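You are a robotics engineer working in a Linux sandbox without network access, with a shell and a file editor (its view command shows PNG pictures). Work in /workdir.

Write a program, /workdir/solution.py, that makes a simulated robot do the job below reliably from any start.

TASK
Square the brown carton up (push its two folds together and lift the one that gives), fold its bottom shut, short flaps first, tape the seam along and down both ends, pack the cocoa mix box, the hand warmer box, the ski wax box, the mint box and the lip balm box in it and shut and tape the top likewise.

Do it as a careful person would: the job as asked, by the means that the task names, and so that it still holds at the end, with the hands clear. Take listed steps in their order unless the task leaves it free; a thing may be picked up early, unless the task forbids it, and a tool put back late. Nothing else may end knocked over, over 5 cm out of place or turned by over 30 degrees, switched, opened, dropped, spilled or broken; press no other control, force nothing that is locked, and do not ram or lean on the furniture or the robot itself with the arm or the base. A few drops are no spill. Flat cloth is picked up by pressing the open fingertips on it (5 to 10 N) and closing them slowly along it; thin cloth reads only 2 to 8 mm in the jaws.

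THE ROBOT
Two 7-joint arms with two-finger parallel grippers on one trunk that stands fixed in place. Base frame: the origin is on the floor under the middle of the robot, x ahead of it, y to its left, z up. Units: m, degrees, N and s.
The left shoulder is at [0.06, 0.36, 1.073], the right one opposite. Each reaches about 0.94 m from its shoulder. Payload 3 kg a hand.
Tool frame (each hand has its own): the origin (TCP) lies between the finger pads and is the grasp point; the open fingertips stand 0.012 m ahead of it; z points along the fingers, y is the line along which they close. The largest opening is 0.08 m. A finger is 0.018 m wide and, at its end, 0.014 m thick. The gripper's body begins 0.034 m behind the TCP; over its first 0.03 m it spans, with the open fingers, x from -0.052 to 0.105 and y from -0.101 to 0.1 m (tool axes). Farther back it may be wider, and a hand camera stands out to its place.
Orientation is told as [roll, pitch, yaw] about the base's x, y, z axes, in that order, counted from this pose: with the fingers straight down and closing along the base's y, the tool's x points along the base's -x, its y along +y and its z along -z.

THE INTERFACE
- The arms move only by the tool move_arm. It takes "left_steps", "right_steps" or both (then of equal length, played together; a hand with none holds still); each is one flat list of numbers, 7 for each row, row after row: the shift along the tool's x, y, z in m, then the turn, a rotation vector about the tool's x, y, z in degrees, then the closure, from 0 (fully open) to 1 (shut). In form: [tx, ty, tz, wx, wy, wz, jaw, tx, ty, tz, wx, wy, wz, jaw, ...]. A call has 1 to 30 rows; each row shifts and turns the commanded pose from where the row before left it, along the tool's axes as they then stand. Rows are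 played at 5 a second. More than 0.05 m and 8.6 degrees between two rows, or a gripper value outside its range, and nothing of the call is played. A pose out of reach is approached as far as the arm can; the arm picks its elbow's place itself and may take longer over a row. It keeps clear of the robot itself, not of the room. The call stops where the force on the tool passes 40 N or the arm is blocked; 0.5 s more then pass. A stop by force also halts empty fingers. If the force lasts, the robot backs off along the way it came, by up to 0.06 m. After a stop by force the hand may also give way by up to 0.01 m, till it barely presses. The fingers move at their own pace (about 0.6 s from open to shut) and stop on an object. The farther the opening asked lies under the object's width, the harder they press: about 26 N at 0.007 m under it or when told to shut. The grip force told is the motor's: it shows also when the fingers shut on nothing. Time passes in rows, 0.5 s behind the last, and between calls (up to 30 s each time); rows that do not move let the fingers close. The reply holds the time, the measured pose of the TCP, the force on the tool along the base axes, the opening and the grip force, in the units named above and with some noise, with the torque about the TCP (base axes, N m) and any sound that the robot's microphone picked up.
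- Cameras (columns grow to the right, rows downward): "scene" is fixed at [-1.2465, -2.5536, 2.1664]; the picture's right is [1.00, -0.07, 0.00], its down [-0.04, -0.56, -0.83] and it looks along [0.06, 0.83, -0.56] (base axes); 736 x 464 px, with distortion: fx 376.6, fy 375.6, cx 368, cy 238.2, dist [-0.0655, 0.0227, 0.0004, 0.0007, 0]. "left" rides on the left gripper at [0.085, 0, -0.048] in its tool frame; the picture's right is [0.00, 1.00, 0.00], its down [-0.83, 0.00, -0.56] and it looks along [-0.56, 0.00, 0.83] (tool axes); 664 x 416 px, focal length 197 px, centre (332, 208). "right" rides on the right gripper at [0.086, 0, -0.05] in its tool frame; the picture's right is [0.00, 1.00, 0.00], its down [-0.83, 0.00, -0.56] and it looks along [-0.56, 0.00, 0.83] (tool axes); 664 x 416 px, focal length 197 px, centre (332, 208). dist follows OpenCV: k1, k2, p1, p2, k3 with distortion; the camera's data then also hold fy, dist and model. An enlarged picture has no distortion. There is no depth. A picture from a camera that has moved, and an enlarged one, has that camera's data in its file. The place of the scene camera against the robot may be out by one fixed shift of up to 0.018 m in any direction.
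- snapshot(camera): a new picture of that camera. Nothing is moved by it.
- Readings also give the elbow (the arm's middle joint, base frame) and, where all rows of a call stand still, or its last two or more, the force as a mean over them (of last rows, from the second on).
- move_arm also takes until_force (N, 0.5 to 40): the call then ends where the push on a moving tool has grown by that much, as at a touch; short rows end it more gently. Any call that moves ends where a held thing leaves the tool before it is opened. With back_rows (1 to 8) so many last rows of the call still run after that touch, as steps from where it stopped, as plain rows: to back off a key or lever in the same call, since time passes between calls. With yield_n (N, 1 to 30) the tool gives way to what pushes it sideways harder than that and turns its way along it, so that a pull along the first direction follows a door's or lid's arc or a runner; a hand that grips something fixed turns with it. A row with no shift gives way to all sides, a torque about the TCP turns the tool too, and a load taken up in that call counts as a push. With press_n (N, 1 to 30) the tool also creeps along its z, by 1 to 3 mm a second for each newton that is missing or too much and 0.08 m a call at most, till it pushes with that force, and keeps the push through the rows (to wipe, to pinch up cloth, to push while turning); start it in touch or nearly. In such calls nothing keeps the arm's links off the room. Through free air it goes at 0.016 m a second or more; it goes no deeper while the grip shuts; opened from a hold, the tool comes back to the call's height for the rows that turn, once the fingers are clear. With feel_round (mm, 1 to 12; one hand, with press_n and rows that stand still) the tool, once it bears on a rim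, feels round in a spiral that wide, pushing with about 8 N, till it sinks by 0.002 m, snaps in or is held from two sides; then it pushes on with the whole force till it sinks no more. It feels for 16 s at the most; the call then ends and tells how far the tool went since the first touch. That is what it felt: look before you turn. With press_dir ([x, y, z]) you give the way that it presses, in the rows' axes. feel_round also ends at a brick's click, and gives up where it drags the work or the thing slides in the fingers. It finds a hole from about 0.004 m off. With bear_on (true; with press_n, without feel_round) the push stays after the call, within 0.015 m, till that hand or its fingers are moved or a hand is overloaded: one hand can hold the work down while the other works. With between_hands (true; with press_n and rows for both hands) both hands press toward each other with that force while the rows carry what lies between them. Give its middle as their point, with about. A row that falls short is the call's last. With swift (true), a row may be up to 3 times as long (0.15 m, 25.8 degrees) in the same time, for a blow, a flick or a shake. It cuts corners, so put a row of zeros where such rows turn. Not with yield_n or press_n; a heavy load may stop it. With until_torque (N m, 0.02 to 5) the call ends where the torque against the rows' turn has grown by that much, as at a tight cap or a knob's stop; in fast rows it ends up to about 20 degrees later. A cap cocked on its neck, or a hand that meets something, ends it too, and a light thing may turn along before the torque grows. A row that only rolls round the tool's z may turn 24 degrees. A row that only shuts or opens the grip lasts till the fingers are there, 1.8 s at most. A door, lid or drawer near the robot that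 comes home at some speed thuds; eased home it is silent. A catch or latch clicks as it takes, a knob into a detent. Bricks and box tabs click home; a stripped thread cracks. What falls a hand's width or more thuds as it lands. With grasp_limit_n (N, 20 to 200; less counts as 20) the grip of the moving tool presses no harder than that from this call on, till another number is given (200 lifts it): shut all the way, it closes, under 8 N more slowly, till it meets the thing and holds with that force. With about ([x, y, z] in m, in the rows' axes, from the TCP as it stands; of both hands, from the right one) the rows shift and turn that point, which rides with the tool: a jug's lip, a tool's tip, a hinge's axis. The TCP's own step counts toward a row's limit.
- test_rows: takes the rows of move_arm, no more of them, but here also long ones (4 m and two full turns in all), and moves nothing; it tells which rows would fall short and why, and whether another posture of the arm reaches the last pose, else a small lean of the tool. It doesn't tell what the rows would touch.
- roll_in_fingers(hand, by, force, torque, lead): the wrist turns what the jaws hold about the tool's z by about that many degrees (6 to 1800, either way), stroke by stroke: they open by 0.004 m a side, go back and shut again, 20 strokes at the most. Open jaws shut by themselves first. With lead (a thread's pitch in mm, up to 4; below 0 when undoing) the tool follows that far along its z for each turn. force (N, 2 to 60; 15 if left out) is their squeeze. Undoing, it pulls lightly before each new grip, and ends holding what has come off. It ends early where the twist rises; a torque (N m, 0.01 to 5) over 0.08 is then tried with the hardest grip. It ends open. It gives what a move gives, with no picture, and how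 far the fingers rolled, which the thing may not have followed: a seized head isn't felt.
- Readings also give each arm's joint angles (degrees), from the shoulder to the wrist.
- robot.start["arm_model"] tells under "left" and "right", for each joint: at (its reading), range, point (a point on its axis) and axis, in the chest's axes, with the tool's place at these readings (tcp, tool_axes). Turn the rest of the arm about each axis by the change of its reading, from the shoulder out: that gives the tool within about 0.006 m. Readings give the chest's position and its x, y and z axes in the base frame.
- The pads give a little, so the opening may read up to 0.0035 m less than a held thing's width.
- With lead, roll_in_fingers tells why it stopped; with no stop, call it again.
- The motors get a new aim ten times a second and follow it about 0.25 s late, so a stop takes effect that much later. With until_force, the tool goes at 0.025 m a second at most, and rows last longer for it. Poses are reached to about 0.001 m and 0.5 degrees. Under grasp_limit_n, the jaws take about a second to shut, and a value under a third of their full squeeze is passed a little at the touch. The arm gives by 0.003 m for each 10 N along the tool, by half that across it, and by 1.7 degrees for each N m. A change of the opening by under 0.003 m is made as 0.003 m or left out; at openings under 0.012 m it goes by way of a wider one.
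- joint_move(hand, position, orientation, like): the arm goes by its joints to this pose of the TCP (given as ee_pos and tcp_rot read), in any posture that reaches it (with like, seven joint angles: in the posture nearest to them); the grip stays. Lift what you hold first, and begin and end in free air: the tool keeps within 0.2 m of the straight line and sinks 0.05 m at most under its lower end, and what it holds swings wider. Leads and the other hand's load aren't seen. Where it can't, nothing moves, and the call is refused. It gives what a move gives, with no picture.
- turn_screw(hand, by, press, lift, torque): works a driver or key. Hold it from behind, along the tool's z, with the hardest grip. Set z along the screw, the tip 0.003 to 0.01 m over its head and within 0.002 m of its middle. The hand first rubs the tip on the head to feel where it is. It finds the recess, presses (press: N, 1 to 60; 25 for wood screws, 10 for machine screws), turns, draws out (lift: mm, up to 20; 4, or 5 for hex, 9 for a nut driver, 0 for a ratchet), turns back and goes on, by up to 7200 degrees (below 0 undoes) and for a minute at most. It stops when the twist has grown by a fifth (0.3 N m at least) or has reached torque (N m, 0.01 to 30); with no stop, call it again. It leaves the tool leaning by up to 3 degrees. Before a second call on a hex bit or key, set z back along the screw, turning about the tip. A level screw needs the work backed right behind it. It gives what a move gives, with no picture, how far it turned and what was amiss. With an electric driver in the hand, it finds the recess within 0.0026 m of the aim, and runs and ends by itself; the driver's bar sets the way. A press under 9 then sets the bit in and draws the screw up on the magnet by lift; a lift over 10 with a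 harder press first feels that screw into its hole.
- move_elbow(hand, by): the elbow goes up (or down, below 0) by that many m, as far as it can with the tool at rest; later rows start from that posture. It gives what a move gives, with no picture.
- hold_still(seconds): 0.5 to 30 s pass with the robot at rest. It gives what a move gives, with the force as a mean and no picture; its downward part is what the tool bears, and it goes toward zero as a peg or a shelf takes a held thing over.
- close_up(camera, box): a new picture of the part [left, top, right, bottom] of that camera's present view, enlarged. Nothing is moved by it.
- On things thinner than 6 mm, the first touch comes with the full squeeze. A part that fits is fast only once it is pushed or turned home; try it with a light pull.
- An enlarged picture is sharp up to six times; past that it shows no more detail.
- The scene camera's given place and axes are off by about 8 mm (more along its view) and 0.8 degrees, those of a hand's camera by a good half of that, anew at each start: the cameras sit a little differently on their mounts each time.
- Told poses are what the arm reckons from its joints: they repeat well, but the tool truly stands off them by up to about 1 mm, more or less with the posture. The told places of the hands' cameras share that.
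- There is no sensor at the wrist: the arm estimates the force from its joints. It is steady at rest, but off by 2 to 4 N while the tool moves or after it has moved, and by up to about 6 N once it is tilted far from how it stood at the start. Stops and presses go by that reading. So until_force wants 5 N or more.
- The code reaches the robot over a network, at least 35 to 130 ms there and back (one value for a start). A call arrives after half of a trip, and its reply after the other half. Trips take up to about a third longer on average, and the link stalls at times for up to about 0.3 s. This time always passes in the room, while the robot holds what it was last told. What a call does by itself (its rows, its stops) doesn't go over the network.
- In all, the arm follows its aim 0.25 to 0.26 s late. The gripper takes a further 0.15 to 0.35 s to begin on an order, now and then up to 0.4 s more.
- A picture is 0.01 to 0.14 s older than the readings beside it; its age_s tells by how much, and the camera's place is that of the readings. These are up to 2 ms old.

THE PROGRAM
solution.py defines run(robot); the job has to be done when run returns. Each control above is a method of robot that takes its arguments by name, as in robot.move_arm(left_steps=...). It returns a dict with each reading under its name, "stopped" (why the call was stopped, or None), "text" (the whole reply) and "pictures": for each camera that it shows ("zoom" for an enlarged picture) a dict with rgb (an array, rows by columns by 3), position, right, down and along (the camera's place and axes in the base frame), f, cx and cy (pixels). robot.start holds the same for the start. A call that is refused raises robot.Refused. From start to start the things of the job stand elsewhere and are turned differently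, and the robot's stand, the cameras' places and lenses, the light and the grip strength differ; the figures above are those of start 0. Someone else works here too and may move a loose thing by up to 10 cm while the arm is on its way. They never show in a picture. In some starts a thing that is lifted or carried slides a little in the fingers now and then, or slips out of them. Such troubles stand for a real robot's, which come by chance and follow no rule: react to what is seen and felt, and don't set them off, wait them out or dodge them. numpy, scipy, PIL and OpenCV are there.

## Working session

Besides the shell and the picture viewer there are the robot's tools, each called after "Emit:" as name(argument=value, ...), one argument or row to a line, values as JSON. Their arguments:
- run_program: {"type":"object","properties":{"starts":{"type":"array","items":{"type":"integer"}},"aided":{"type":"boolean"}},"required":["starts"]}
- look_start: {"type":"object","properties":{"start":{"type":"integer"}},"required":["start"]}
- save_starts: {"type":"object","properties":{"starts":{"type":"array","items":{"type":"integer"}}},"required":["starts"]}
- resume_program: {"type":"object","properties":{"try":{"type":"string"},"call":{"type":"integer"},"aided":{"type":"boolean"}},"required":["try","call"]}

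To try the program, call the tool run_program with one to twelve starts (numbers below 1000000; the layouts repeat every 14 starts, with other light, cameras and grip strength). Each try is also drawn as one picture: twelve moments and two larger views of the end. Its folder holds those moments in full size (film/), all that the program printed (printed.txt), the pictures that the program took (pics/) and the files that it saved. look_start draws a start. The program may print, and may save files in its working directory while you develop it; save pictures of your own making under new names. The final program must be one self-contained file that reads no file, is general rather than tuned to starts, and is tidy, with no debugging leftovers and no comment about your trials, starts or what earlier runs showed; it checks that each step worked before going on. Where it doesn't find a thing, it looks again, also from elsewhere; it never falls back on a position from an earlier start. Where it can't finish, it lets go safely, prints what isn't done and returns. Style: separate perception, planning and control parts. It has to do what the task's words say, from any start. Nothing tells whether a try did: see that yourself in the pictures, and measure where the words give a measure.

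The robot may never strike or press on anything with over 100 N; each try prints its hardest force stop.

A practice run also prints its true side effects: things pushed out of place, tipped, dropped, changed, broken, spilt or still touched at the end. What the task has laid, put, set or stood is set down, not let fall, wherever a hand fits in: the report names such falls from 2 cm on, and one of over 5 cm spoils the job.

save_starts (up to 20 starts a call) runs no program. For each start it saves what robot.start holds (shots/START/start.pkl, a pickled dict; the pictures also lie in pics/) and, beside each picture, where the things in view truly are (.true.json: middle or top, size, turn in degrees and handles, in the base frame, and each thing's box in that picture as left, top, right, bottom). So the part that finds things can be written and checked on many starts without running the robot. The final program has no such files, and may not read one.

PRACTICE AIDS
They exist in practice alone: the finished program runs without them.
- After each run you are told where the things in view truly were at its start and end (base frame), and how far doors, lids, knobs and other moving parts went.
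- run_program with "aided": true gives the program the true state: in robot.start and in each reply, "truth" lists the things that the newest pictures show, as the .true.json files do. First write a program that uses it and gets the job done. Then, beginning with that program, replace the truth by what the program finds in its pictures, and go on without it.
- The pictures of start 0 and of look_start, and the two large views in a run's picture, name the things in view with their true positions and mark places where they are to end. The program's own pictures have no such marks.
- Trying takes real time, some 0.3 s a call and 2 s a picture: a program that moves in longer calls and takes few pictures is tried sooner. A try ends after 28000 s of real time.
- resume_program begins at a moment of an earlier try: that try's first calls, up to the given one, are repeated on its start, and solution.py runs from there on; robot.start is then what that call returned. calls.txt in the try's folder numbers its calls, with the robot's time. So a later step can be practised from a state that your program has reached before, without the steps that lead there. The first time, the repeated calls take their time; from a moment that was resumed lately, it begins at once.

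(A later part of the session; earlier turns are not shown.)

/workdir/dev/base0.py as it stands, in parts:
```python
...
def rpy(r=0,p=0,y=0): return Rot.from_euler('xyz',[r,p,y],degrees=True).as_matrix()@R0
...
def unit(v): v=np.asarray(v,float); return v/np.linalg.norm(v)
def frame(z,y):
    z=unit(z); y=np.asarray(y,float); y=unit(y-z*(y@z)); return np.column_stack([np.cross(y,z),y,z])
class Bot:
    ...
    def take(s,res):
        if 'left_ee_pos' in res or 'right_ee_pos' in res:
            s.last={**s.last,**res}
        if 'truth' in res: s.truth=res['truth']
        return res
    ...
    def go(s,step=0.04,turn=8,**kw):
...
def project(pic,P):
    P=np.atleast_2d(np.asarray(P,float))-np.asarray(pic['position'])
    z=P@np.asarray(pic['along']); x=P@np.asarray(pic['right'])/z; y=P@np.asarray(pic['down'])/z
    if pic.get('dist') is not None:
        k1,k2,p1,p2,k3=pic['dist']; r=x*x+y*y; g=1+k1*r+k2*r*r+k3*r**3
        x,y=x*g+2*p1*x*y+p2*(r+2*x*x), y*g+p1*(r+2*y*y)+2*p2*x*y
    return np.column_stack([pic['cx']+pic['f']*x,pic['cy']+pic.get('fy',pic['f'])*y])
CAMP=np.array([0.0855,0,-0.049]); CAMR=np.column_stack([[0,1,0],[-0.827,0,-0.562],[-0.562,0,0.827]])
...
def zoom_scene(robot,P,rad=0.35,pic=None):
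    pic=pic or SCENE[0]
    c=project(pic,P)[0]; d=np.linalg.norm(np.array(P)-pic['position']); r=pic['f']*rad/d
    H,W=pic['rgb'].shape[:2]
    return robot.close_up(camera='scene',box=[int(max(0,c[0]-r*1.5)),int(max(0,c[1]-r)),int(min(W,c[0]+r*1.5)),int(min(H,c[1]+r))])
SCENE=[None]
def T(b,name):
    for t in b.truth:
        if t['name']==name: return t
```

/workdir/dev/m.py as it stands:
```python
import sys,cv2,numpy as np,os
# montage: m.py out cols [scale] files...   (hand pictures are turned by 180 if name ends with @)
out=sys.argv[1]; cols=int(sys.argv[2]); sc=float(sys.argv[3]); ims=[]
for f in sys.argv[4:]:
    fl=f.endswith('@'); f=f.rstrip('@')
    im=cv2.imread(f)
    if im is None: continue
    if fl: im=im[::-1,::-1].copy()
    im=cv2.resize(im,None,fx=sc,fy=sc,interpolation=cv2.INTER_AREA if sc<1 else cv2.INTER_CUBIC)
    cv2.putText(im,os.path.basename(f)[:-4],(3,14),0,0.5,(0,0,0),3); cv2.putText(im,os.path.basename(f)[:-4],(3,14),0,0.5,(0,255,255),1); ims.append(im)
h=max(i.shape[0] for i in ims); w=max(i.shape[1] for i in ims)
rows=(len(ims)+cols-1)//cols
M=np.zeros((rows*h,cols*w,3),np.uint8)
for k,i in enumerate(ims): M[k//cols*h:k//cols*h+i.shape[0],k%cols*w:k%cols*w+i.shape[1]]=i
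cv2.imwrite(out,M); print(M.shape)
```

View /workdir/v/a.png

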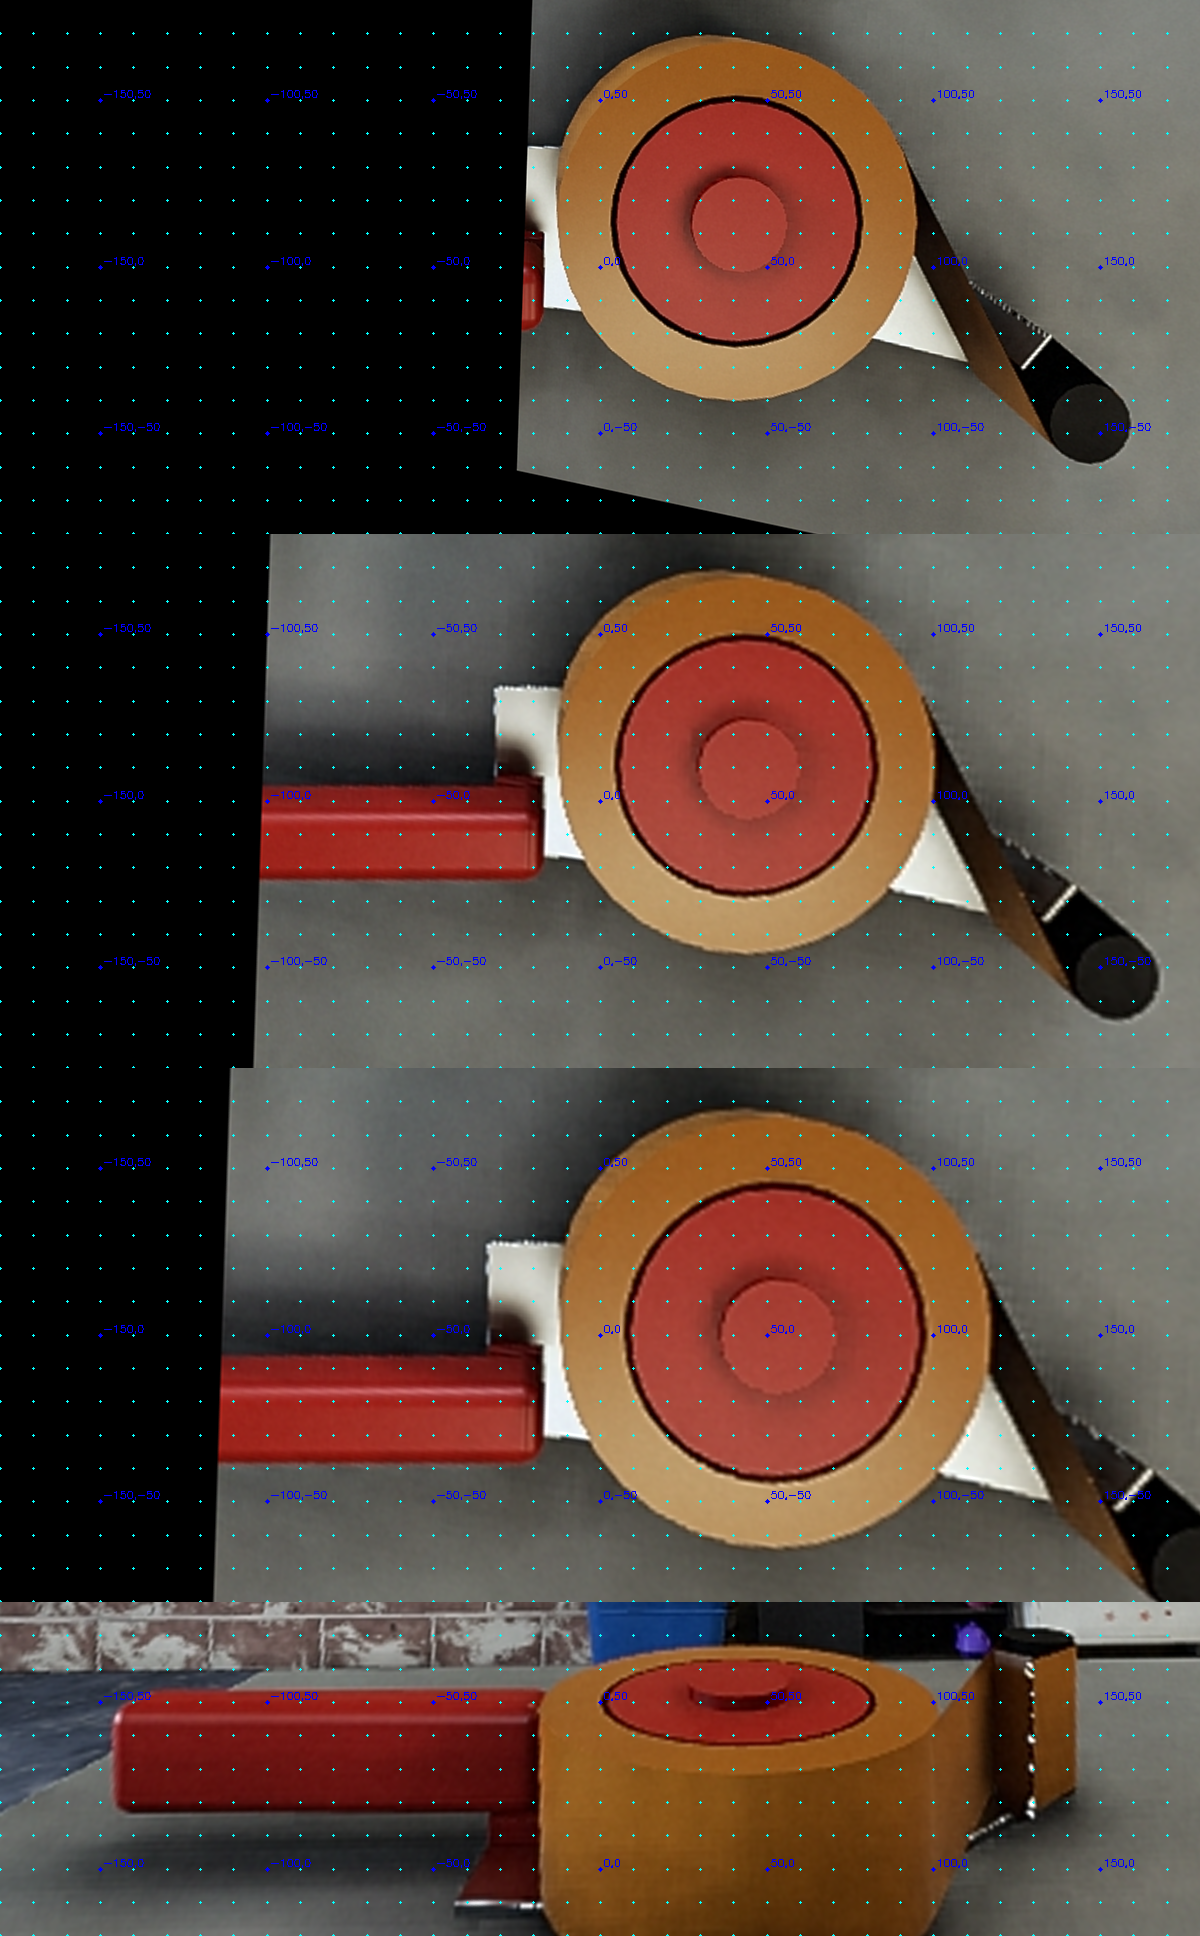

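```bash
cd /workdir; cat >> dev/base0.py <<'E'
def rot(ax,deg): return Rot.from_rotvec(unit(ax)*np.radians(deg)).as_matrix()
def rep(b,tag,h='right'):
    L=b.last
    print(f"{tag}: t={L['time']} {h} p={np.round(L[h+'_ee_pos'],4).tolist()} r={L[h+'_tcp_rot']} F={L[h+'_force']} M={L[h+'_ft_torque']} w={L[h+'_grip_width']} g={L[h+'_grasp_force']} q={L[h+'_joint angles']}", [l for l in L['text'].split('\n') if not l.startswith(('left','right','chest','time'))])
def angles(b):
    print('   ',{t['name'].replace('brown carton ',''):t['now'] for t in b.truth if 'now' in t},[(t['name'],t['centre'],t['yaw'],t['tilt']) for t in b.truth if t['name'] in('brown carton','red tape gun')])
def zoom(b,cam,P,rad):
    if cam=='scene': return b.take(zoom_scene(b.r,P,rad))
    p,R=b.pose(cam); C=R@CAMR
    pic=dict(position=p+R@CAMP,right=C[:,0],down=C[:,1],along=C[:,2],f=197.,cx=332.,cy=208.)
    c=project(pic,P)[0]; r=max(197*rad/np.linalg.norm(np.array(P)-pic['position']),30)
    return b.take(b.r.close_up(camera=cam,box=[int(max(0,c[0]-r*1.6)),int(max(0,c[1]-r)),int(min(664,c[0]+r*1.6)),int(min(416,c[1]+r))]))
X,Y,Z=np.eye(3)
E
cat dev/base0.py - > solution.py <<'E'
def run(robot):
    b=Bot(robot); SCENE[0]=robot.start['pictures']['scene']
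    t=T(b,'red tape gun'); G=rot(Z,t['yaw']); roller=np.array(t['centre'])+G@[0.1415,-0.0505,0]
    gp=roller+G@[-0.18,0.0325,0]; R=rpy(0,0,t['yaw'])
    b.go(right=([gp[0],gp[1],0.88],R,0.3),left=([0.6,0.2,0.95],))
    b.go(right=(gp,R),step=0.02); rep(b,'down')
    b.go(right=(None,None,1.0)); rep(b,'shut')
    b.go(right=(gp+[0,0,0.05],),step=0.01); rep(b,'lift'); b.take(robot.snapshot(camera='right')); angles(b)
    b.go(right=(gp+[0,0,0.2],),step=0.02); rep(b,'lift'); zoom(b,'scene',gp+[0,0,0.2],0.2); angles(b)
    off=R.T@(roller-gp); GR=G.T@R
    def pose(P,phi):
        Gw=rot(Y,phi)@rot(X,90); Rw=Gw@GR
        return (np.array(P)-Rw@off,Rw)
    P=np.array([0.74,-0.12,0.80])
    b.go(right=pose(P+[0,-0.1,0.05],60),step=0.02,turn=5); rep(b,'turned')
    b.go(right=pose(P,60),step=0.02,turn=5); rep(b,'over')
    # left presses the carton and watches
    b.go(left=([0.68,0.03,0.80],rpy(0,-15,-90),1.0))
    b.go(left=([0.68,0.03,0.755],),until_force=8); rep(b,'left down','left')
    b.go(left=(None,)); rep(b,'left still','left')
    b.go(left=(None,)); rep(b,'left still','left')
    zoom(b,'left',P,0.1); zoom(b,'scene',P,0.15); angles(b)
    b.go(right=pose([0.74,-0.12,0.755],60),until_force=6); rep(b,'touch')
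    b.take(robot.hold_still(seconds=1)); rep(b,'hold')
    zoom(b,'left',[0.74,-0.12,0.77],0.06); angles(b)
    for i in range(4):
        p,Q=b.pose('right')
        b.go(right=(p+[-0.025,0,0],),step=0.005,press_n=6,press_dir=list(Q.T@[0,0,-1])); rep(b,'drag')
        zoom(b,'left',[0.72-0.02*i,-0.12,0.77],0.08); angles(b)
    for phi in (80,100,120,130,140,150):
        p,Q=b.pose('right'); P=p+Q@off
        b.go(right=[pose(P,f) for f in np.linspace(phi-(20 if phi<=120 else 10),phi,6)[1:]],step=0.02); rep(b,f'tilt {phi}')
        zoom(b,'left',P,0.06); angles(b)
    p,Q=b.pose('right')
    b.go(right=(p+[0,0,0.06],),step=0.01); rep(b,'up')
    zoom(b,'left',P,0.1); zoom(b,'scene',P,0.15); print(b.truth)
E
```

```text
(no output)
```

Emit:
run_program(
  starts=[7],
  aided=true,
)

```text
start 7: the program ran to its end; ended at 47 s after 41 calls; force stops 1, the hardest at 40 N; side effects: parcel left bottom is still touched; parcel gun is still touched; picture: runs/005_start7/film.png
truly, at the start (base frame, m): cocoa mix box middle [0.813, 0.282, 0.758], turned -103.0 degrees; brown carton inside top [0.666, 0.018, 0.818], turned -108.0 degrees; hand warmer box middle [0.639, 0.277, 0.758], turned -156.0 degrees; ski wax box middle [0.701, 0.181, 0.754], turned 1.0 degrees; mint box middle [0.604, -0.312, 0.752], turned 21.0 degrees; lip balm box middle [0.898, -0.24, 0.751], turned -64.0 degrees; brown carton back wall middle [0.661, -0.138, 0.751], turned to 178.0 degrees (shut 90.0, open 0.0); brown carton left bottom flap middle [0.638, 0.064, 0.748], turned to 0.0 degrees (shut 90.0, open 0.0); brown carton back bottom flap middle [0.577, -0.111, 0.751], turned to 0.0 degrees (shut 90.0, open 0.0); brown carton right bottom flap middle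 [0.57, -0.145, 0.744], turned to -0.0 degrees (shut 90.0, open 0.0); brown carton back top flap middle [0.746, -0.166, 0.751], turned to 0.0 degrees (shut 90.0, open 0.0); brown carton front bottom flap middle [0.624, 0.032, 0.742], turned to 0.0 degrees (shut 90.0, open 0.0); brown carton left wall middle [0.719, 0.037, 0.748], turned to 2.0 degrees (shut 90.0, open 0.0); brown carton front top flap middle [0.793, -0.024, 0.742], turned to 0.0 degrees (shut 90.0, open 0.0); brown carton left top flap middle [0.8, 0.011, 0.748], turned to 0.0 degrees (shut 90.0, open 0.0); red tape gun middle [0.744, -0.477, 0.769], turned -12.0 degrees
truly, at the end (base frame, m): cocoa mix box middle [0.813, 0.282, 0.758], turned -103.0 degrees; brown carton inside top [0.667, 0.018, 0.819], turned -108.0 degrees; hand warmer box middle [0.639, 0.277, 0.758], turned -156.0 degrees; ski wax box middle [0.701, 0.181, 0.754], turned 1.0 degrees; mint box middle [0.604, -0.312, 0.752], turned 21.0 degrees; lip balm box middle [0.898, -0.24, 0.751], turned -64.0 degrees; brown carton left wall middle [0.72, 0.037, 0.748], turned to 2.0 degrees (shut 90.0, open 0.0); brown carton left bottom flap middle [0.639, 0.064, 0.748], turned to 0.0 degrees (shut 90.0, open 0.0); brown carton front bottom flap middle [0.625, 0.032, 0.742], turned to 0.0 degrees (shut 90.0, open 0.0); red tape gun middle [0.793, -0.118, 0.868], turned -180.0 degrees; brown carton left top flap middle [0.801, 0.01, 0.748], turned to 0.0 degrees (shut 90.0, open 0.0); brown carton front top flap middle [0.793, -0.024, 0.742], turned to 0.1 degrees (shut 90.0, open 0.0); brown carton back wall middle [0.662, -0.139, 0.751], turned to 178.0 degrees (shut 90.0, open 0.0); brown carton back top flap middle [0.746, -0.167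, 0.751], turned to 0.5 degrees (shut 90.0, open 0.0); brown carton back bottom flap middle [0.577, -0.111, 0.751], turned to 0.0 degrees (shut 90.0, open 0.0); brown carton right bottom flap middle [0.57, -0.145, 0.744], turned to 0.0 degrees (shut 90.0, open 0.0)
truly, parts that move: brown carton back wall turns from 90 (shut) to 0 (open) degrees: 178 at the start, 178 to 178 on the way, 178 at the end; brown carton left bottom flap turns from 90 (shut) to 0 (open) degrees: 0 at the start, 0 to 0 on the way, 0 at the end; brown carton back bottom flap turns from 90 (shut) to 0 (open) degrees: 0 at the start, 0 to 0 on the way, 0 at the end; brown carton right bottom flap turns from 90 (shut) to 0 (open) degrees: -0 at the start, -0 to -0 on the way, 0 at the end; brown carton back top flap turns from 90 (shut) to 0 (open) degrees: 0 at the start, 0 to 0.7 on the way, 0.5 at the end; brown carton front bottom flap turns from 90 (shut) to 0 (open) degrees: 0 at the start, 0 to 0 on the way, 0 at the end; brown carton left wall turns from 90 (shut) to 0 (open) degrees: 2 at the start, 2 to 2 on the way, 2 at the end; brown carton front top flap turns from 90 (shut) to 0 (open) degrees: 0 at the start, 0 to 0.1 on the way, 0.1 at the end
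0.028], 'yaw': 1.0, 'tilt': 0, 'foot_top_z': [0.74, 0.768]}, {'name': 'mint box', 'centre': [0.604, -0.312, 0.752], 'size': [0.08, 0.046, 0.024], 'yaw': 21.0, 'tilt': 0, 'foot_top_z': [0.74, 0.764]}, {'name': 'lip balm box', 'centre': [0.898, -0.24, 0.751], 'size': [0.075, 0.04, 0.022], 'yaw': -64.0, 'tilt': 0, 'foot_top_z': [0.74, 0.762]}, {'name': 'brown carton left wall', 'centre': [0.72, 0.037, 0.748], 'moves': 'turns', 'axis': [-0.95, 0.31, 0.0], 'pivot': [0.696, -0.034, 0.749], 'now': 2.0, 'shut_open': [90.0, 0.0]}, {'name': 'brown carton left bottom flap', 'centre': [0.639, 0.064, 0.748], 'handles': [[0.604, 0.05, 0.749]], 'moves': 'turns', 'axis': [-0.31, -0.95, 0.03], 'pivot': [0.676, 0.052, 0.748], 'now': 0.0, 'shut_open': [90.0, 0.0]}, {'name': 'brown carton front bottom flap', 'centre': [0.625, 0.032, 0.742], 'handles': [[0.608, 0.075, 0.742]], 'moves': 'turns', 'axis': [0.31, 0.95, 0.0], 'pivot': [0.661, 0.02, 0.742], 'now': 0.0, 'shut_open': [90.0, 0.0]}, {'name': 'red tape gun', 'centre': [0.793, -0.118, 0.868], 'size': [0.307, 0.125, 0.058], 'yaw': -180.0, 'tilt': 90, 'foot_top_z': [0.737, 1.0], 'handles': [[0.865, -0.118, 0.93]]}, {'name': 'brown carton left top flap', 'centre': [0.801, 0.01, 0.748], 'handles': [[0.829, 0.001, 0.748]], 'moves': 'turns', 'axis': [0.31, 0.95, -0.03], 'pivot': [0.764, 0.022, 0.748], 'now': 0.0, 'shut_open': [90.0, 0.0]}, {'name': 'brown carton back wall', 'centre': [0.662, -0.139, 0.751], 'moves': 'turns', 'axis': [-0.95, 0.31, 0.0], 'pivot': [0.627, -0.243, 0.749], 'now': 178.0, 'shut_open': [90.0, 0.0]}, {'name': 'brown carton back top flap', 'centre': [0.746, -0.167, 0.751], 'handles': [[0.774, -0.176, 0.75]], 'moves': 'turns', 'axis': [0.31, 0.95, 0.0], 'pivot': [0.71, -0.155, 0.751], 'now': 0.5, 'shut_open': [90.0, 0.0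]}, {'name': 'brown carton back bottom flap', 'centre': [0.577, -0.111, 0.751], 'handles': [[0.538, -0.135, 0.751]], 'moves': 'turns', 'axis': [-0.31, -0.95, 0.0], 'pivot': [0.614, -0.123, 0.751], 'now': 0.0, 'shut_open': [90.0, 0.0]}, {'name': 'brown carton right top flap', 'centre': [0.731, -0.199, 0.744], 'handles': [[0.76, -0.208, 0.744]], 'moves': 'turns', 'axis': [-0.31, -0.95, 0.03], 'pivot': [0.695, -0.187, 0.744], 'now': -0.1, 'shut_open': [90.0, 0.0]}, {'name': 'brown carton right bottom flap', 'centre': [0.57, -0.145, 0.744], 'handles': [[0.549, -0.113, 0.744]], 'moves': 'turns', 'axis': [0.31, 0.95, -0.03], 'pivot': [0.606, -0.157, 0.744], 'now': 0.0, 'shut_open': [90.0, 0.0]}]
```

```bash
cd /workdir; P=runs/005_start7; head -n -1 $P/printed.txt | sed "s/{'.*} \[/[/" | cut -c1-330; python3 dev/m.py v/a.png 3 0.8 $(ls $P/pics/*zoom.png $P/pics/0[0-9][1-9]_right.png| sort)
```

```text
down: t=4.3 right p=[0.7032, -0.4873, 0.7695] r=[-0.3, -0.3, -12.3] F=[1.8, 1.4, 0.6] M=[-0.04, 0.09, 0.11] w=0.056 g=0.0 q=[-7.1, 44.1, -4.3, 100.9, 4.6, 34.9, -1.6] []
shut: t=6.0 right p=[0.7031, -0.4872, 0.7693] r=[-0.2, -0.3, -12.3] F=[1.8, 1.8, 0.5] M=[0.0, -0.01, 0.15] w=0.022 g=40.9 q=[-7.2, 44.1, -4.1, 101.0, 4.8, 34.8, -1.8] []
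lift: t=7.7 right p=[0.7025, -0.4868, 0.8187] r=[0.0, -0.3, -12.4] F=[1.6, 1.0, -3.9] M=[0.12, 0.24, -0.07] w=0.022 g=41.4 q=[-6.9, 38.1, -4.5, 102.9, 4.4, 38.8, -1.6] []
    [('red tape gun', [0.743, -0.478, 0.819], -12.0, 0)]
lift: t=9.9 right p=[0.7029, -0.4864, 0.9689] r=[0.0, -0.3, -12.3] F=[-0.1, 0.7, -5.2] M=[-0.06, 0.12, -0.17] w=0.022 g=40.9 q=[-6.2, 24.1, -5.5, 101.0, 2.8, 54.7, -0.5] []
    [('red tape gun', [0.743, -0.478, 0.968], -12.0, 0)]
turned: t=14.5 right p=[0.6775, -0.2195, 1.0214] r=[90.3, 60.1, 0.5] F=[-3.2, -1.1, -12.7] M=[1.21, 0.04, -0.51] w=0.022 g=40.8 q=[-20.4, 32.0, 16.0, 104.8, 79.3, 88.9, 14.9] []
over: t=16.3 right p=[0.678, -0.1208, 0.9717] r=[90.0, 59.9, -0.1] F=[-2.8, -1.5, -13.1] M=[1.2, -0.04, -0.51] w=0.022 g=40.2 q=[-13.3, 37.6, 19.7, 104.2, 84.5, 79.1, 10.0] []
STOP stopped in row 2 (left hand): the force on the tool changed by as much as was asked; the commanded pose now lies on the row's line, as far along as the tool got
left down: t=21.7 left p=[0.68, 0.0301, 0.7647] r=[-0.1, -14.9, -89.6] F=[-0.7, 2.7, 0.8] M=[-0.23, 0.07, 0.03] w=0.0 g=31.9 q=[5.1, 53.2, 23.8, 93.0, -9.2, 31.6, -62.9] ["stopped in row 2 (left hand): the force on the tool changed by as much as was asked; the commanded pose now lies on the row's line, as far along as the tool g
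left still: t=22.4 left p=[0.6801, 0.0301, 0.7647] r=[-0.1, -14.9, -89.6] F=[-0.8, 2.8, 0.6] M=[-0.25, 0.05, 0.03] w=0.0 g=32.0 q=[5.1, 53.2, 23.8, 93.0, -9.2, 31.5, -62.9] []
left still: t=23.2 left p=[0.6801, 0.0301, 0.7647] r=[-0.1, -14.9, -89.6] F=[-0.7, 2.8, 0.5] M=[-0.24, 0.06, 0.03] w=0.0 g=32.0 q=[5.1, 53.2, 23.8, 93.0, -9.2, 31.5, -62.9] []
    [('brown carton', [0.709, 0.004, 0.742], -108.0, 0), ('red tape gun', [0.712, -0.121, 0.948], 1.0, 90)]
STOP stopped in row 2 (right hand): the force on the tool changed by as much as was asked; the commanded pose now lies on the row's line, as far along as the tool got
touch: t=25.8 right p=[0.6783, -0.1199, 0.9362] r=[90.0, 59.5, -0.1] F=[-3.7, -1.6, -10.9] M=[1.05, -0.19, -0.55] w=0.022 g=41.1 q=[-12.7, 41.9, 19.3, 102.5, 83.8, 78.7, 7.1] ["stopped in row 2 (right hand): the force on the tool changed by as much as was asked; the commanded pose now lies on the row's line, as far along as the 
hold: t=27.3 right p=[0.6783, -0.1198, 0.9363] r=[89.9, 59.7, -0.2] F=[-4.0, -1.6, -9.1] M=[1.01, -0.22, -0.57] w=0.022 g=41.5 q=[-12.7, 41.9, 19.2, 102.6, 83.8, 78.6, 7.3] []
    [('red tape gun', [0.712, -0.12, 0.912], 0.0, 90)]
drag: t=29.1 right p=[0.6538, -0.12, 0.9336] r=[90.1, 57.6, 0.0] F=[-0.7, -1.6, 0.7] M=[1.26, -1.06, -0.33] w=0.022 g=40.8 q=[-13.6, 39.3, 19.7, 107.8, 84.6, 78.8, 2.5] []
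    [('red tape gun', [0.689, -0.12, 0.911], 1.0, 90)]
drag: t=30.9 right p=[0.6293, -0.12, 0.9333] r=[90.2, 57.5, 0.0] F=[-1.0, -2.6, -0.1] M=[1.5, -1.21, -0.44] w=0.022 g=40.7 q=[-14.4, 36.4, 20.2, 113.0, 85.6, 78.9, 0.0] []
    [('red tape gun', [0.664, -0.12, 0.911], 1.0, 90)]
drag: t=32.8 right p=[0.6047, -0.1201, 0.933] r=[90.1, 57.4, 0.0] F=[-2.2, -1.4, 0.7] M=[1.19, -1.22, -0.53] w=0.022 g=40.8 q=[-15.1, 33.5, 20.6, 118.0, 86.5, 79.1, -2.4] []
    [('red tape gun', [0.639, -0.12, 0.91], 0.0, 90)]
drag: t=34.6 right p=[0.5799, -0.12, 0.9332] r=[90.3, 57.6, 0.1] F=[-2.1, -1.6, 1.6] M=[1.14, -1.3, -0.44] w=0.022 g=40.7 q=[-15.8, 30.8, 21.1, 122.9, 87.5, 79.5, -4.4] []
    [('red tape gun', [0.615, -0.12, 0.91], 1.0, 90)]
tilt 80: t=36.5 right p=[0.6498, -0.119, 0.9467] r=[89.8, 81.6, 0.0] F=[0.0, -2.2, 7.8] M=[0.91, -0.37, -0.35] w=0.022 g=40.8 q=[-13.8, 37.2, 19.9, 109.1, 84.9, 79.0, 27.3] []
    [('red tape gun', [0.672, -0.119, 0.912], 2.0, 90)]
tilt 100: t=38.3 right p=[0.7075, -0.1202, 0.9325] r=[-91.1, 78.1, 178.9] F=[-1.7, -1.8, 2.6] M=[1.18, 0.69, -0.49] w=0.022 g=40.8 q=[-11.5, 46.5, 18.5, 95.2, 82.7, 79.1, 52.3] []
    [('red tape gun', [0.716, -0.12, 0.892], 178.0, 91)]
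tilt 120: t=40.0 right p=[0.7558, -0.119, 0.9011] r=[-89.3, 59.8, -179.5] F=[-3.2, -1.7, -3.4] M=[1.08, 0.78, -0.3] w=0.022 g=40.7 q=[-8.6, 57.2, 16.7, 80.0, 80.5, 79.2, 75.0] []
    [('red tape gun', [0.751, -0.119, 0.86], -180.0, 90)]
tilt 130: t=41.6 right p=[0.7789, -0.1195, 0.8801] r=[-90.1, 50.5, -179.8] F=[-5.1, -1.6, -0.5] M=[1.05, 0.49, -0.61] w=0.022 g=40.8 q=[-7.1, 64.5, 16.0, 69.9, 79.3, 80.5, 86.9] []
    [('red tape gun', [0.768, -0.119, 0.84], 180.0, 90)]
STOP stopped in row 5 (right hand): the force on the tool passed its limit at 40 N (the readings are from after the stop); the commanded pose is now the measured one
tilt 140: t=43.4 right p=[0.8027, -0.1195, 0.8751] r=[-90.6, 40.3, 179.6] F=[-4.0, -2.0, -5.4] M=[1.09, 0.12, -0.61] w=0.022 g=41.1 q=[-5.8, 70.5, 15.7, 59.8, 78.6, 81.2, 101.0] ['stops so far: 1, the hardest at 40 N', 'stopped in row 5 (right hand): the force on the tool passed its limit at 40 N (the readings are from after the
    [('red tape gun', [0.785, -0.12, 0.837], 180.0, 90)]
tilt 150: t=45.0 right p=[0.8237, -0.1193, 0.866] r=[-90.6, 30.2, 179.7] F=[7.9, -1.7, 29.2] M=[0.62, 0.73, -0.5] w=0.022 g=40.9 q=[-3.7, 79.0, 15.0, 45.6, 77.8, 82.7, 116.5] ['stops so far: 1, the hardest at 40 N']
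    [('red tape gun', [0.8, -0.12, 0.832], 180.0, 90)]
up: t=47.0 right p=[0.817, -0.1179, 0.9027] r=[-90.0, 30.4, -179.9] F=[-2.3, -2.3, -11.9] M=[1.05, -0.32, -0.35] w=0.022 g=41.2 q=[-5.2, 70.4, 15.9, 56.0, 77.8, 81.2, 114.9] ['stops so far: 1, the hardest at 40 N']
(2214, 1767, 3)
```

View /workdir/v/a.png

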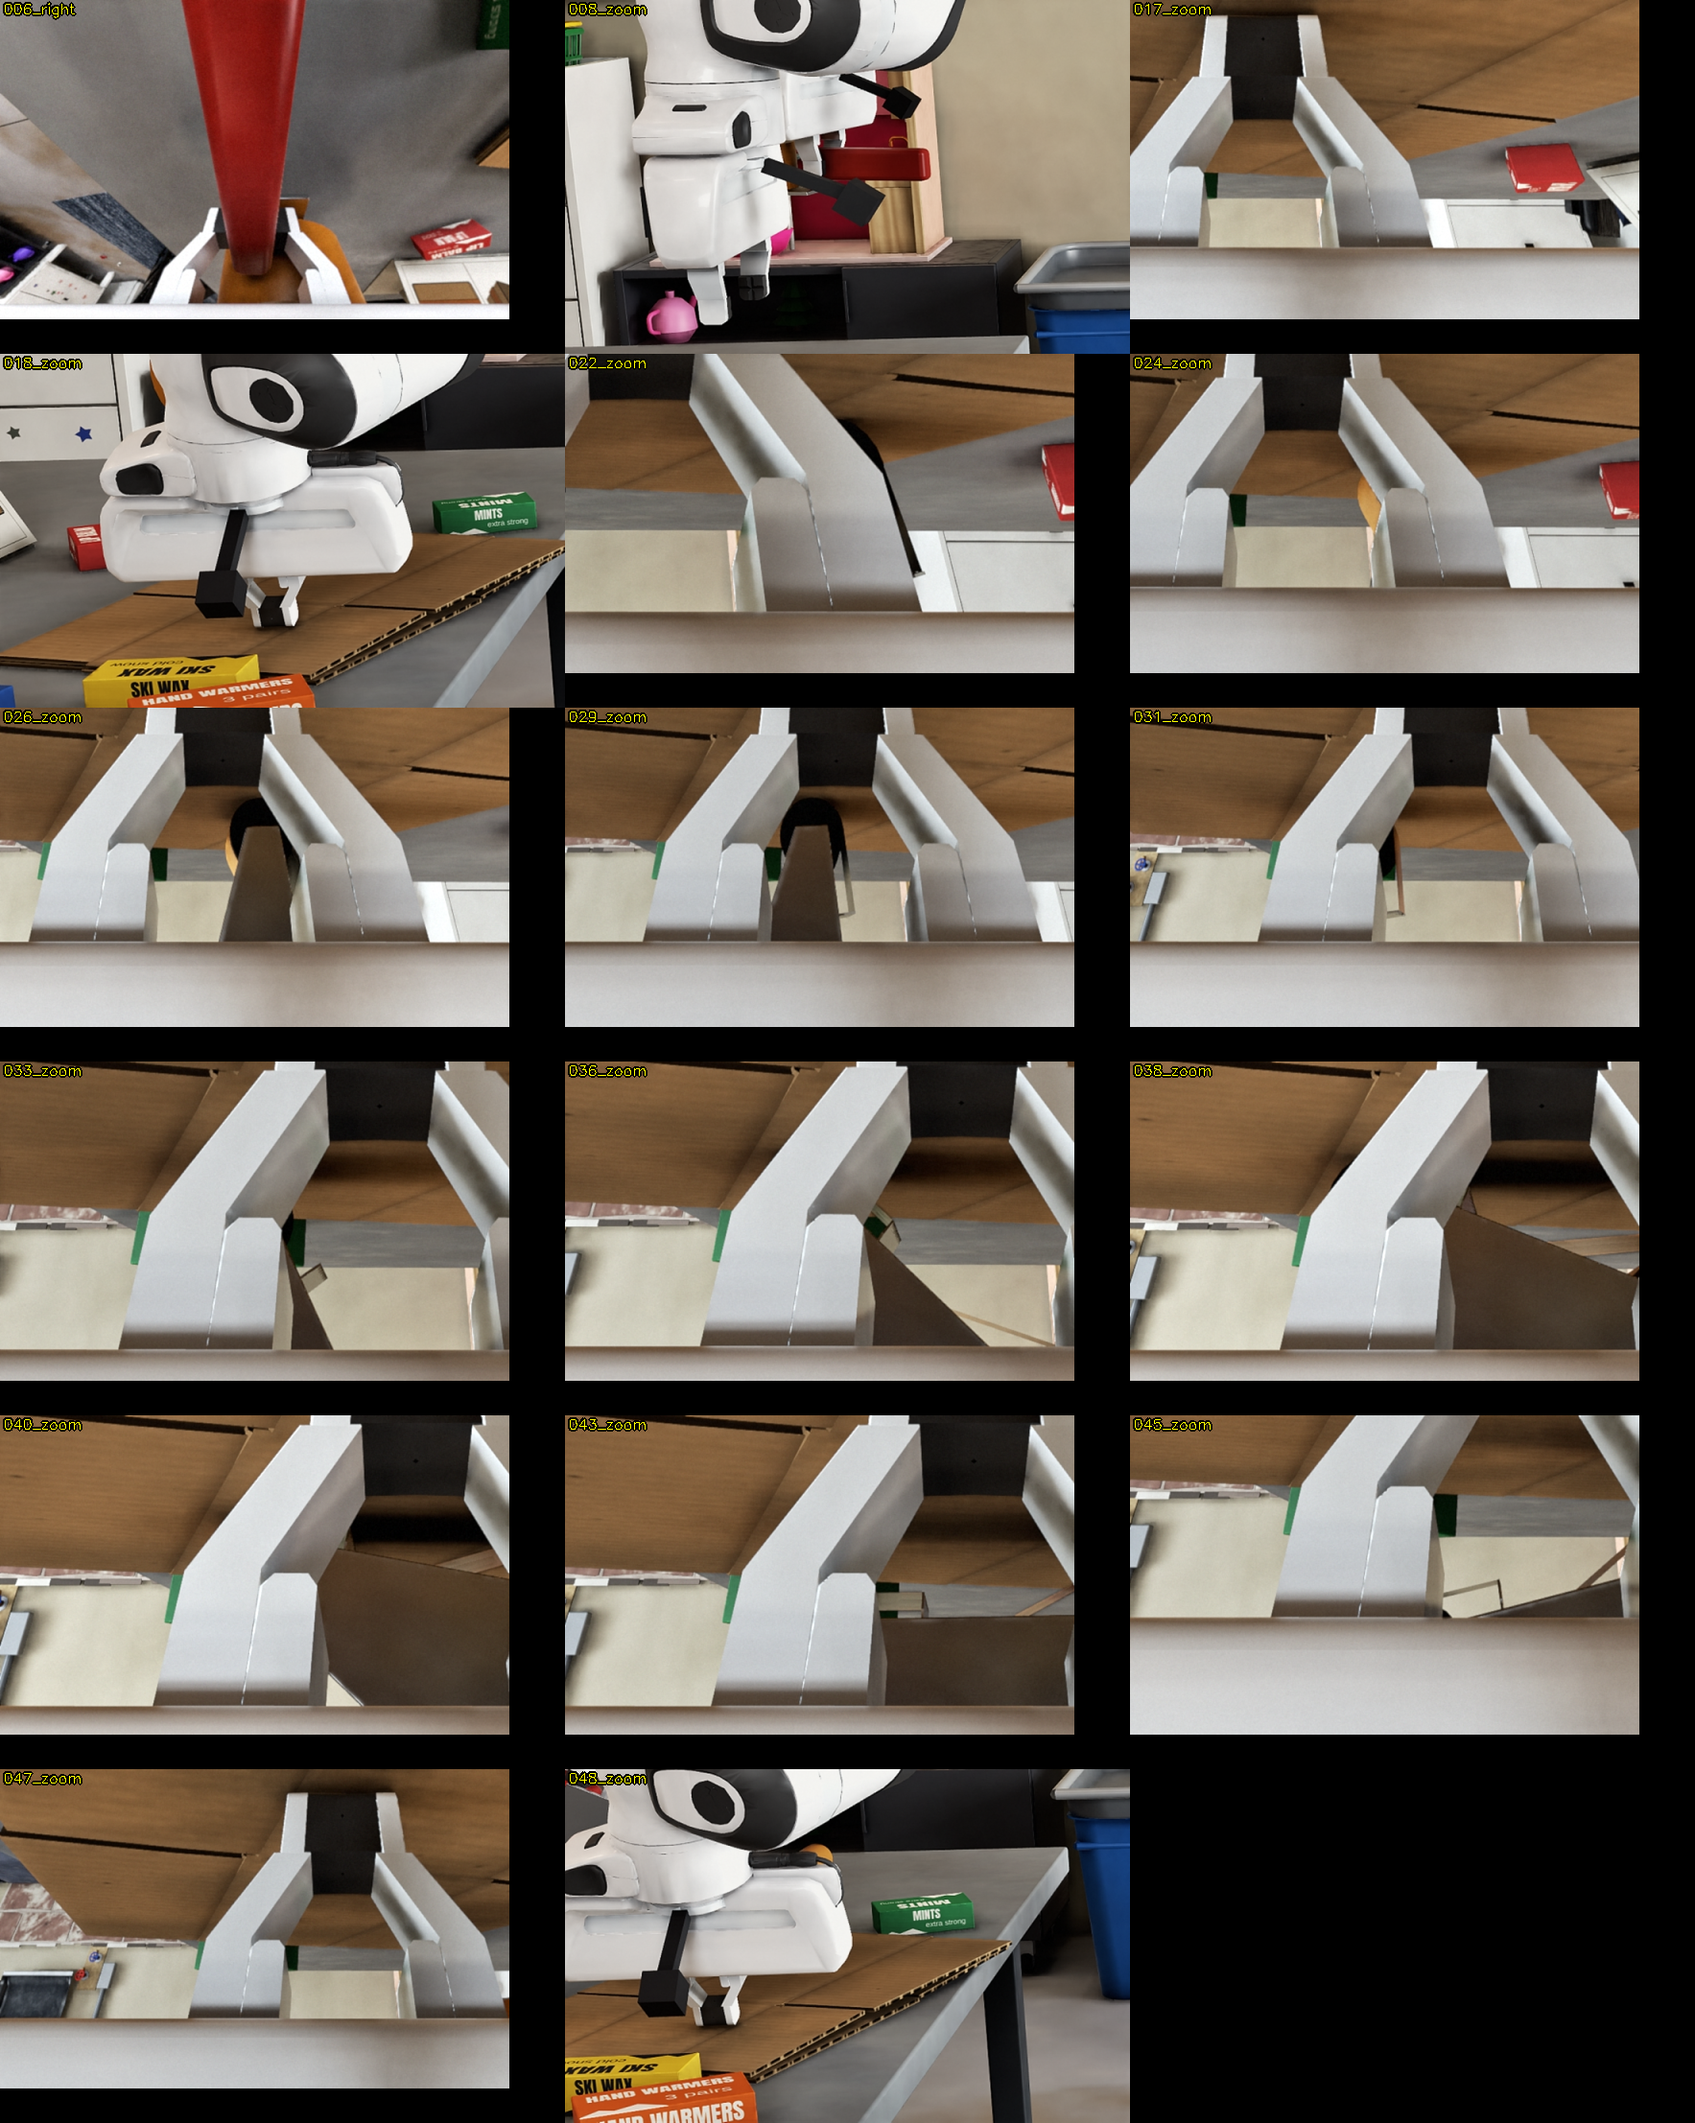

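```bash
cd /workdir; P=runs/005_start7; python3 dev/m.py v/a.png 2 1.3 $P/pics/031_zoom.png@ $P/pics/047_zoom.png@ $P/pics/043_zoom.png@ $P/pics/045_zoom.png@; tail -n 1 $P/printed.txt | tr '{' '\n' | cut -c1-100 | grep -v flap
```

```text
(1082, 1726, 3)
[
'name': 'cocoa mix box', 'centre': [0.813, 0.282, 0.758], 'size': [0.105, 0.052, 0.036], 'yaw': -103
'name': 'brown carton inside', 'top': [0.667, 0.018, 0.819], 'size': [0.208, 0.138], 'yaw': -108.0},
'name': 'hand warmer box', 'centre': [0.639, 0.277, 0.758], 'size': [0.1, 0.052, 0.036], 'yaw': -156
'name': 'ski wax box', 'centre': [0.701, 0.181, 0.754], 'size': [0.095, 0.045, 0.028], 'yaw': 1.0, '
'name': 'mint box', 'centre': [0.604, -0.312, 0.752], 'size': [0.08, 0.046, 0.024], 'yaw': 21.0, 'ti
'name': 'lip balm box', 'centre': [0.898, -0.24, 0.751], 'size': [0.075, 0.04, 0.022], 'yaw': -64.0,
'name': 'brown carton left wall', 'centre': [0.72, 0.037, 0.748], 'moves': 'turns', 'axis': [-0.95, 
'name': 'red tape gun', 'centre': [0.793, -0.118, 0.868], 'size': [0.307, 0.125, 0.058], 'yaw': -180
'name': 'brown carton back wall', 'centre': [0.662, -0.139, 0.751], 'moves': 'turns', 'axis': [-0.95
```

View /workdir/v/a.png

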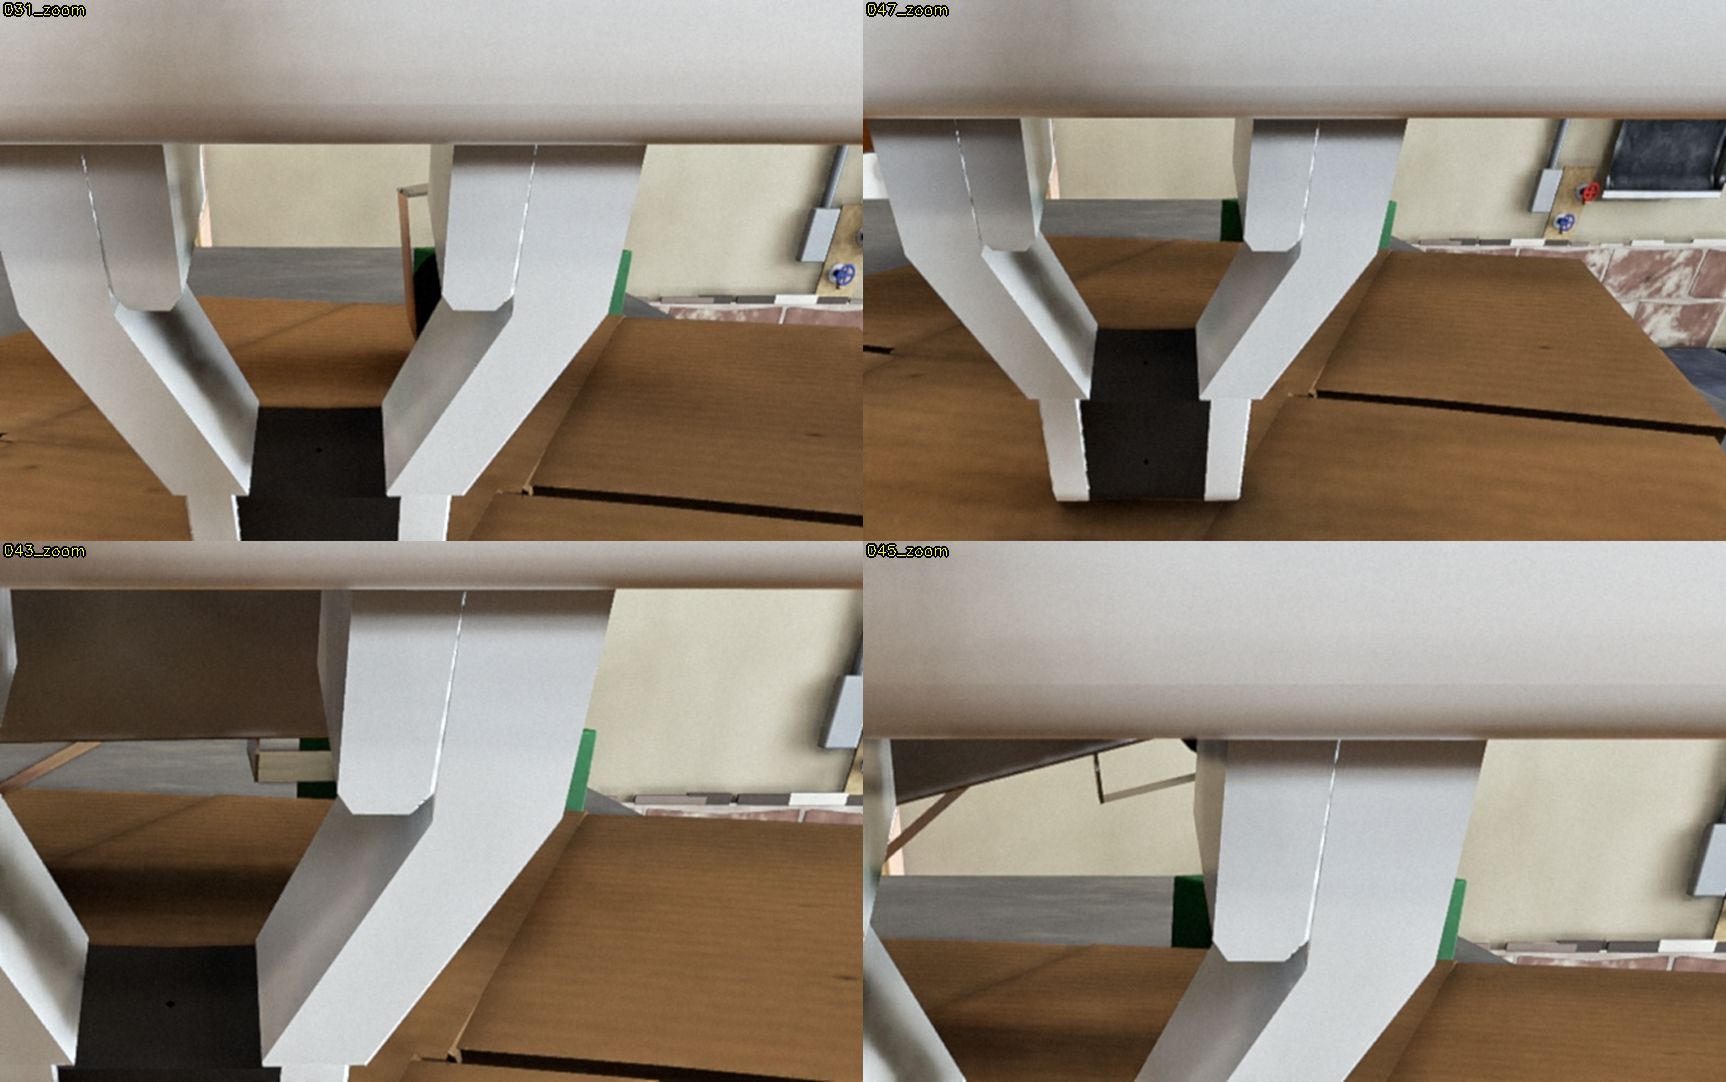

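```bash
cd /workdir; cat >> dev/base0.py <<'E'
def flat_frame(b):
    t=T(b,'brown carton inside'); a=np.radians(t['yaw']); u=-np.array([np.cos(a),np.sin(a),0]); v=np.cross(u,Z)
    C=np.array(t['top'])+0.0445*v; C[2]=0.74
    return C,u,v
def ang(b):
    s={t['name'].replace('brown carton ','').replace(' flap','').replace('bottom','b').replace('top','t'):t['now'] for t in b.truth if 'now' in t}
    print('     ',dict(sorted(s.items())),[(t.get('centre',t.get('top')),t['yaw'],t.get('tilt')) for t in b.truth if t['name'] in('brown carton','brown carton inside')])
def rp(b,tag):
    L=b.last
    print(tag,'t',L['time'],' | '.join(f"{h[0]} {np.round(L[h+'_ee_pos'],3).tolist()} F{L[h+'_force']} w{L[h+'_grip_width']}" for h in ('left','right')),(L['stopped'] or '')[:70])
    ang(b)
E
cat dev/base0.py - > solution.py <<'E'
def run(robot):
    b=Bot(robot); SCENE[0]=robot.start['pictures']['scene']
    C,u,v=flat_frame(b)
    RL=frame(-Z,-v); print(RL[:,0])
    def RR(t): return frame(-Z*np.cos(np.radians(t))+u*np.sin(np.radians(t)),-v)
    def tip(P,R,sx): return P-R@[sx*0.009,0,0.012]
    def fold(th): return C+u*(-0.11-0.151*np.cos(np.radians(th)))+Z*(0.003+0.151*np.sin(np.radians(th)))
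    pl=tip(C+0.116*u+0.002*Z,RL,-1); R=RR(25); pr=tip(C-0.272*u+0.009*Z,R,1)
    b.go(left=(pl+0.08*Z,RL,0.5),right=(pr+0.08*Z,R,0.5))
    b.go(left=(pl,),right=(pr,),step=0.015); rp(b,'down')
    zoom(b,'scene',C-0.08*u+0.05*Z,0.2)
    b.go(right=(pr+0.03*u,),until_force=6); rp(b,'pushed')
    zoom(b,'right',fold(0),0.06)
    p0,_=b.pose('right'); d=p0-fold(2)
    print('d',d)
    prev=2
    for th in (8,15,30,45,60):
        b.go(right=[(fold(t)+d+0.003*u,) for t in np.linspace(prev,th,5)[1:]],step=0.01); prev=th
        zoom(b,'scene',C-0.08*u+0.05*Z,0.2); rp(b,f'th {th}')
    b.take(robot.hold_still(seconds=2)); rp(b,'hold')
    for th in (50,40,30,20):
        b.go(right=[(fold(t)+d+0.003*u,) for t in np.linspace(prev,th,3)[1:]],step=0.01); prev=th
        rp(b,f'th {th}')
    p,_=b.pose('right'); b.go(right=(p-0.04*u,),step=0.01); zoom(b,'scene',C-0.08*u+0.05*Z,0.2); rp(b,'free')
E
```

```text
(no output)
```

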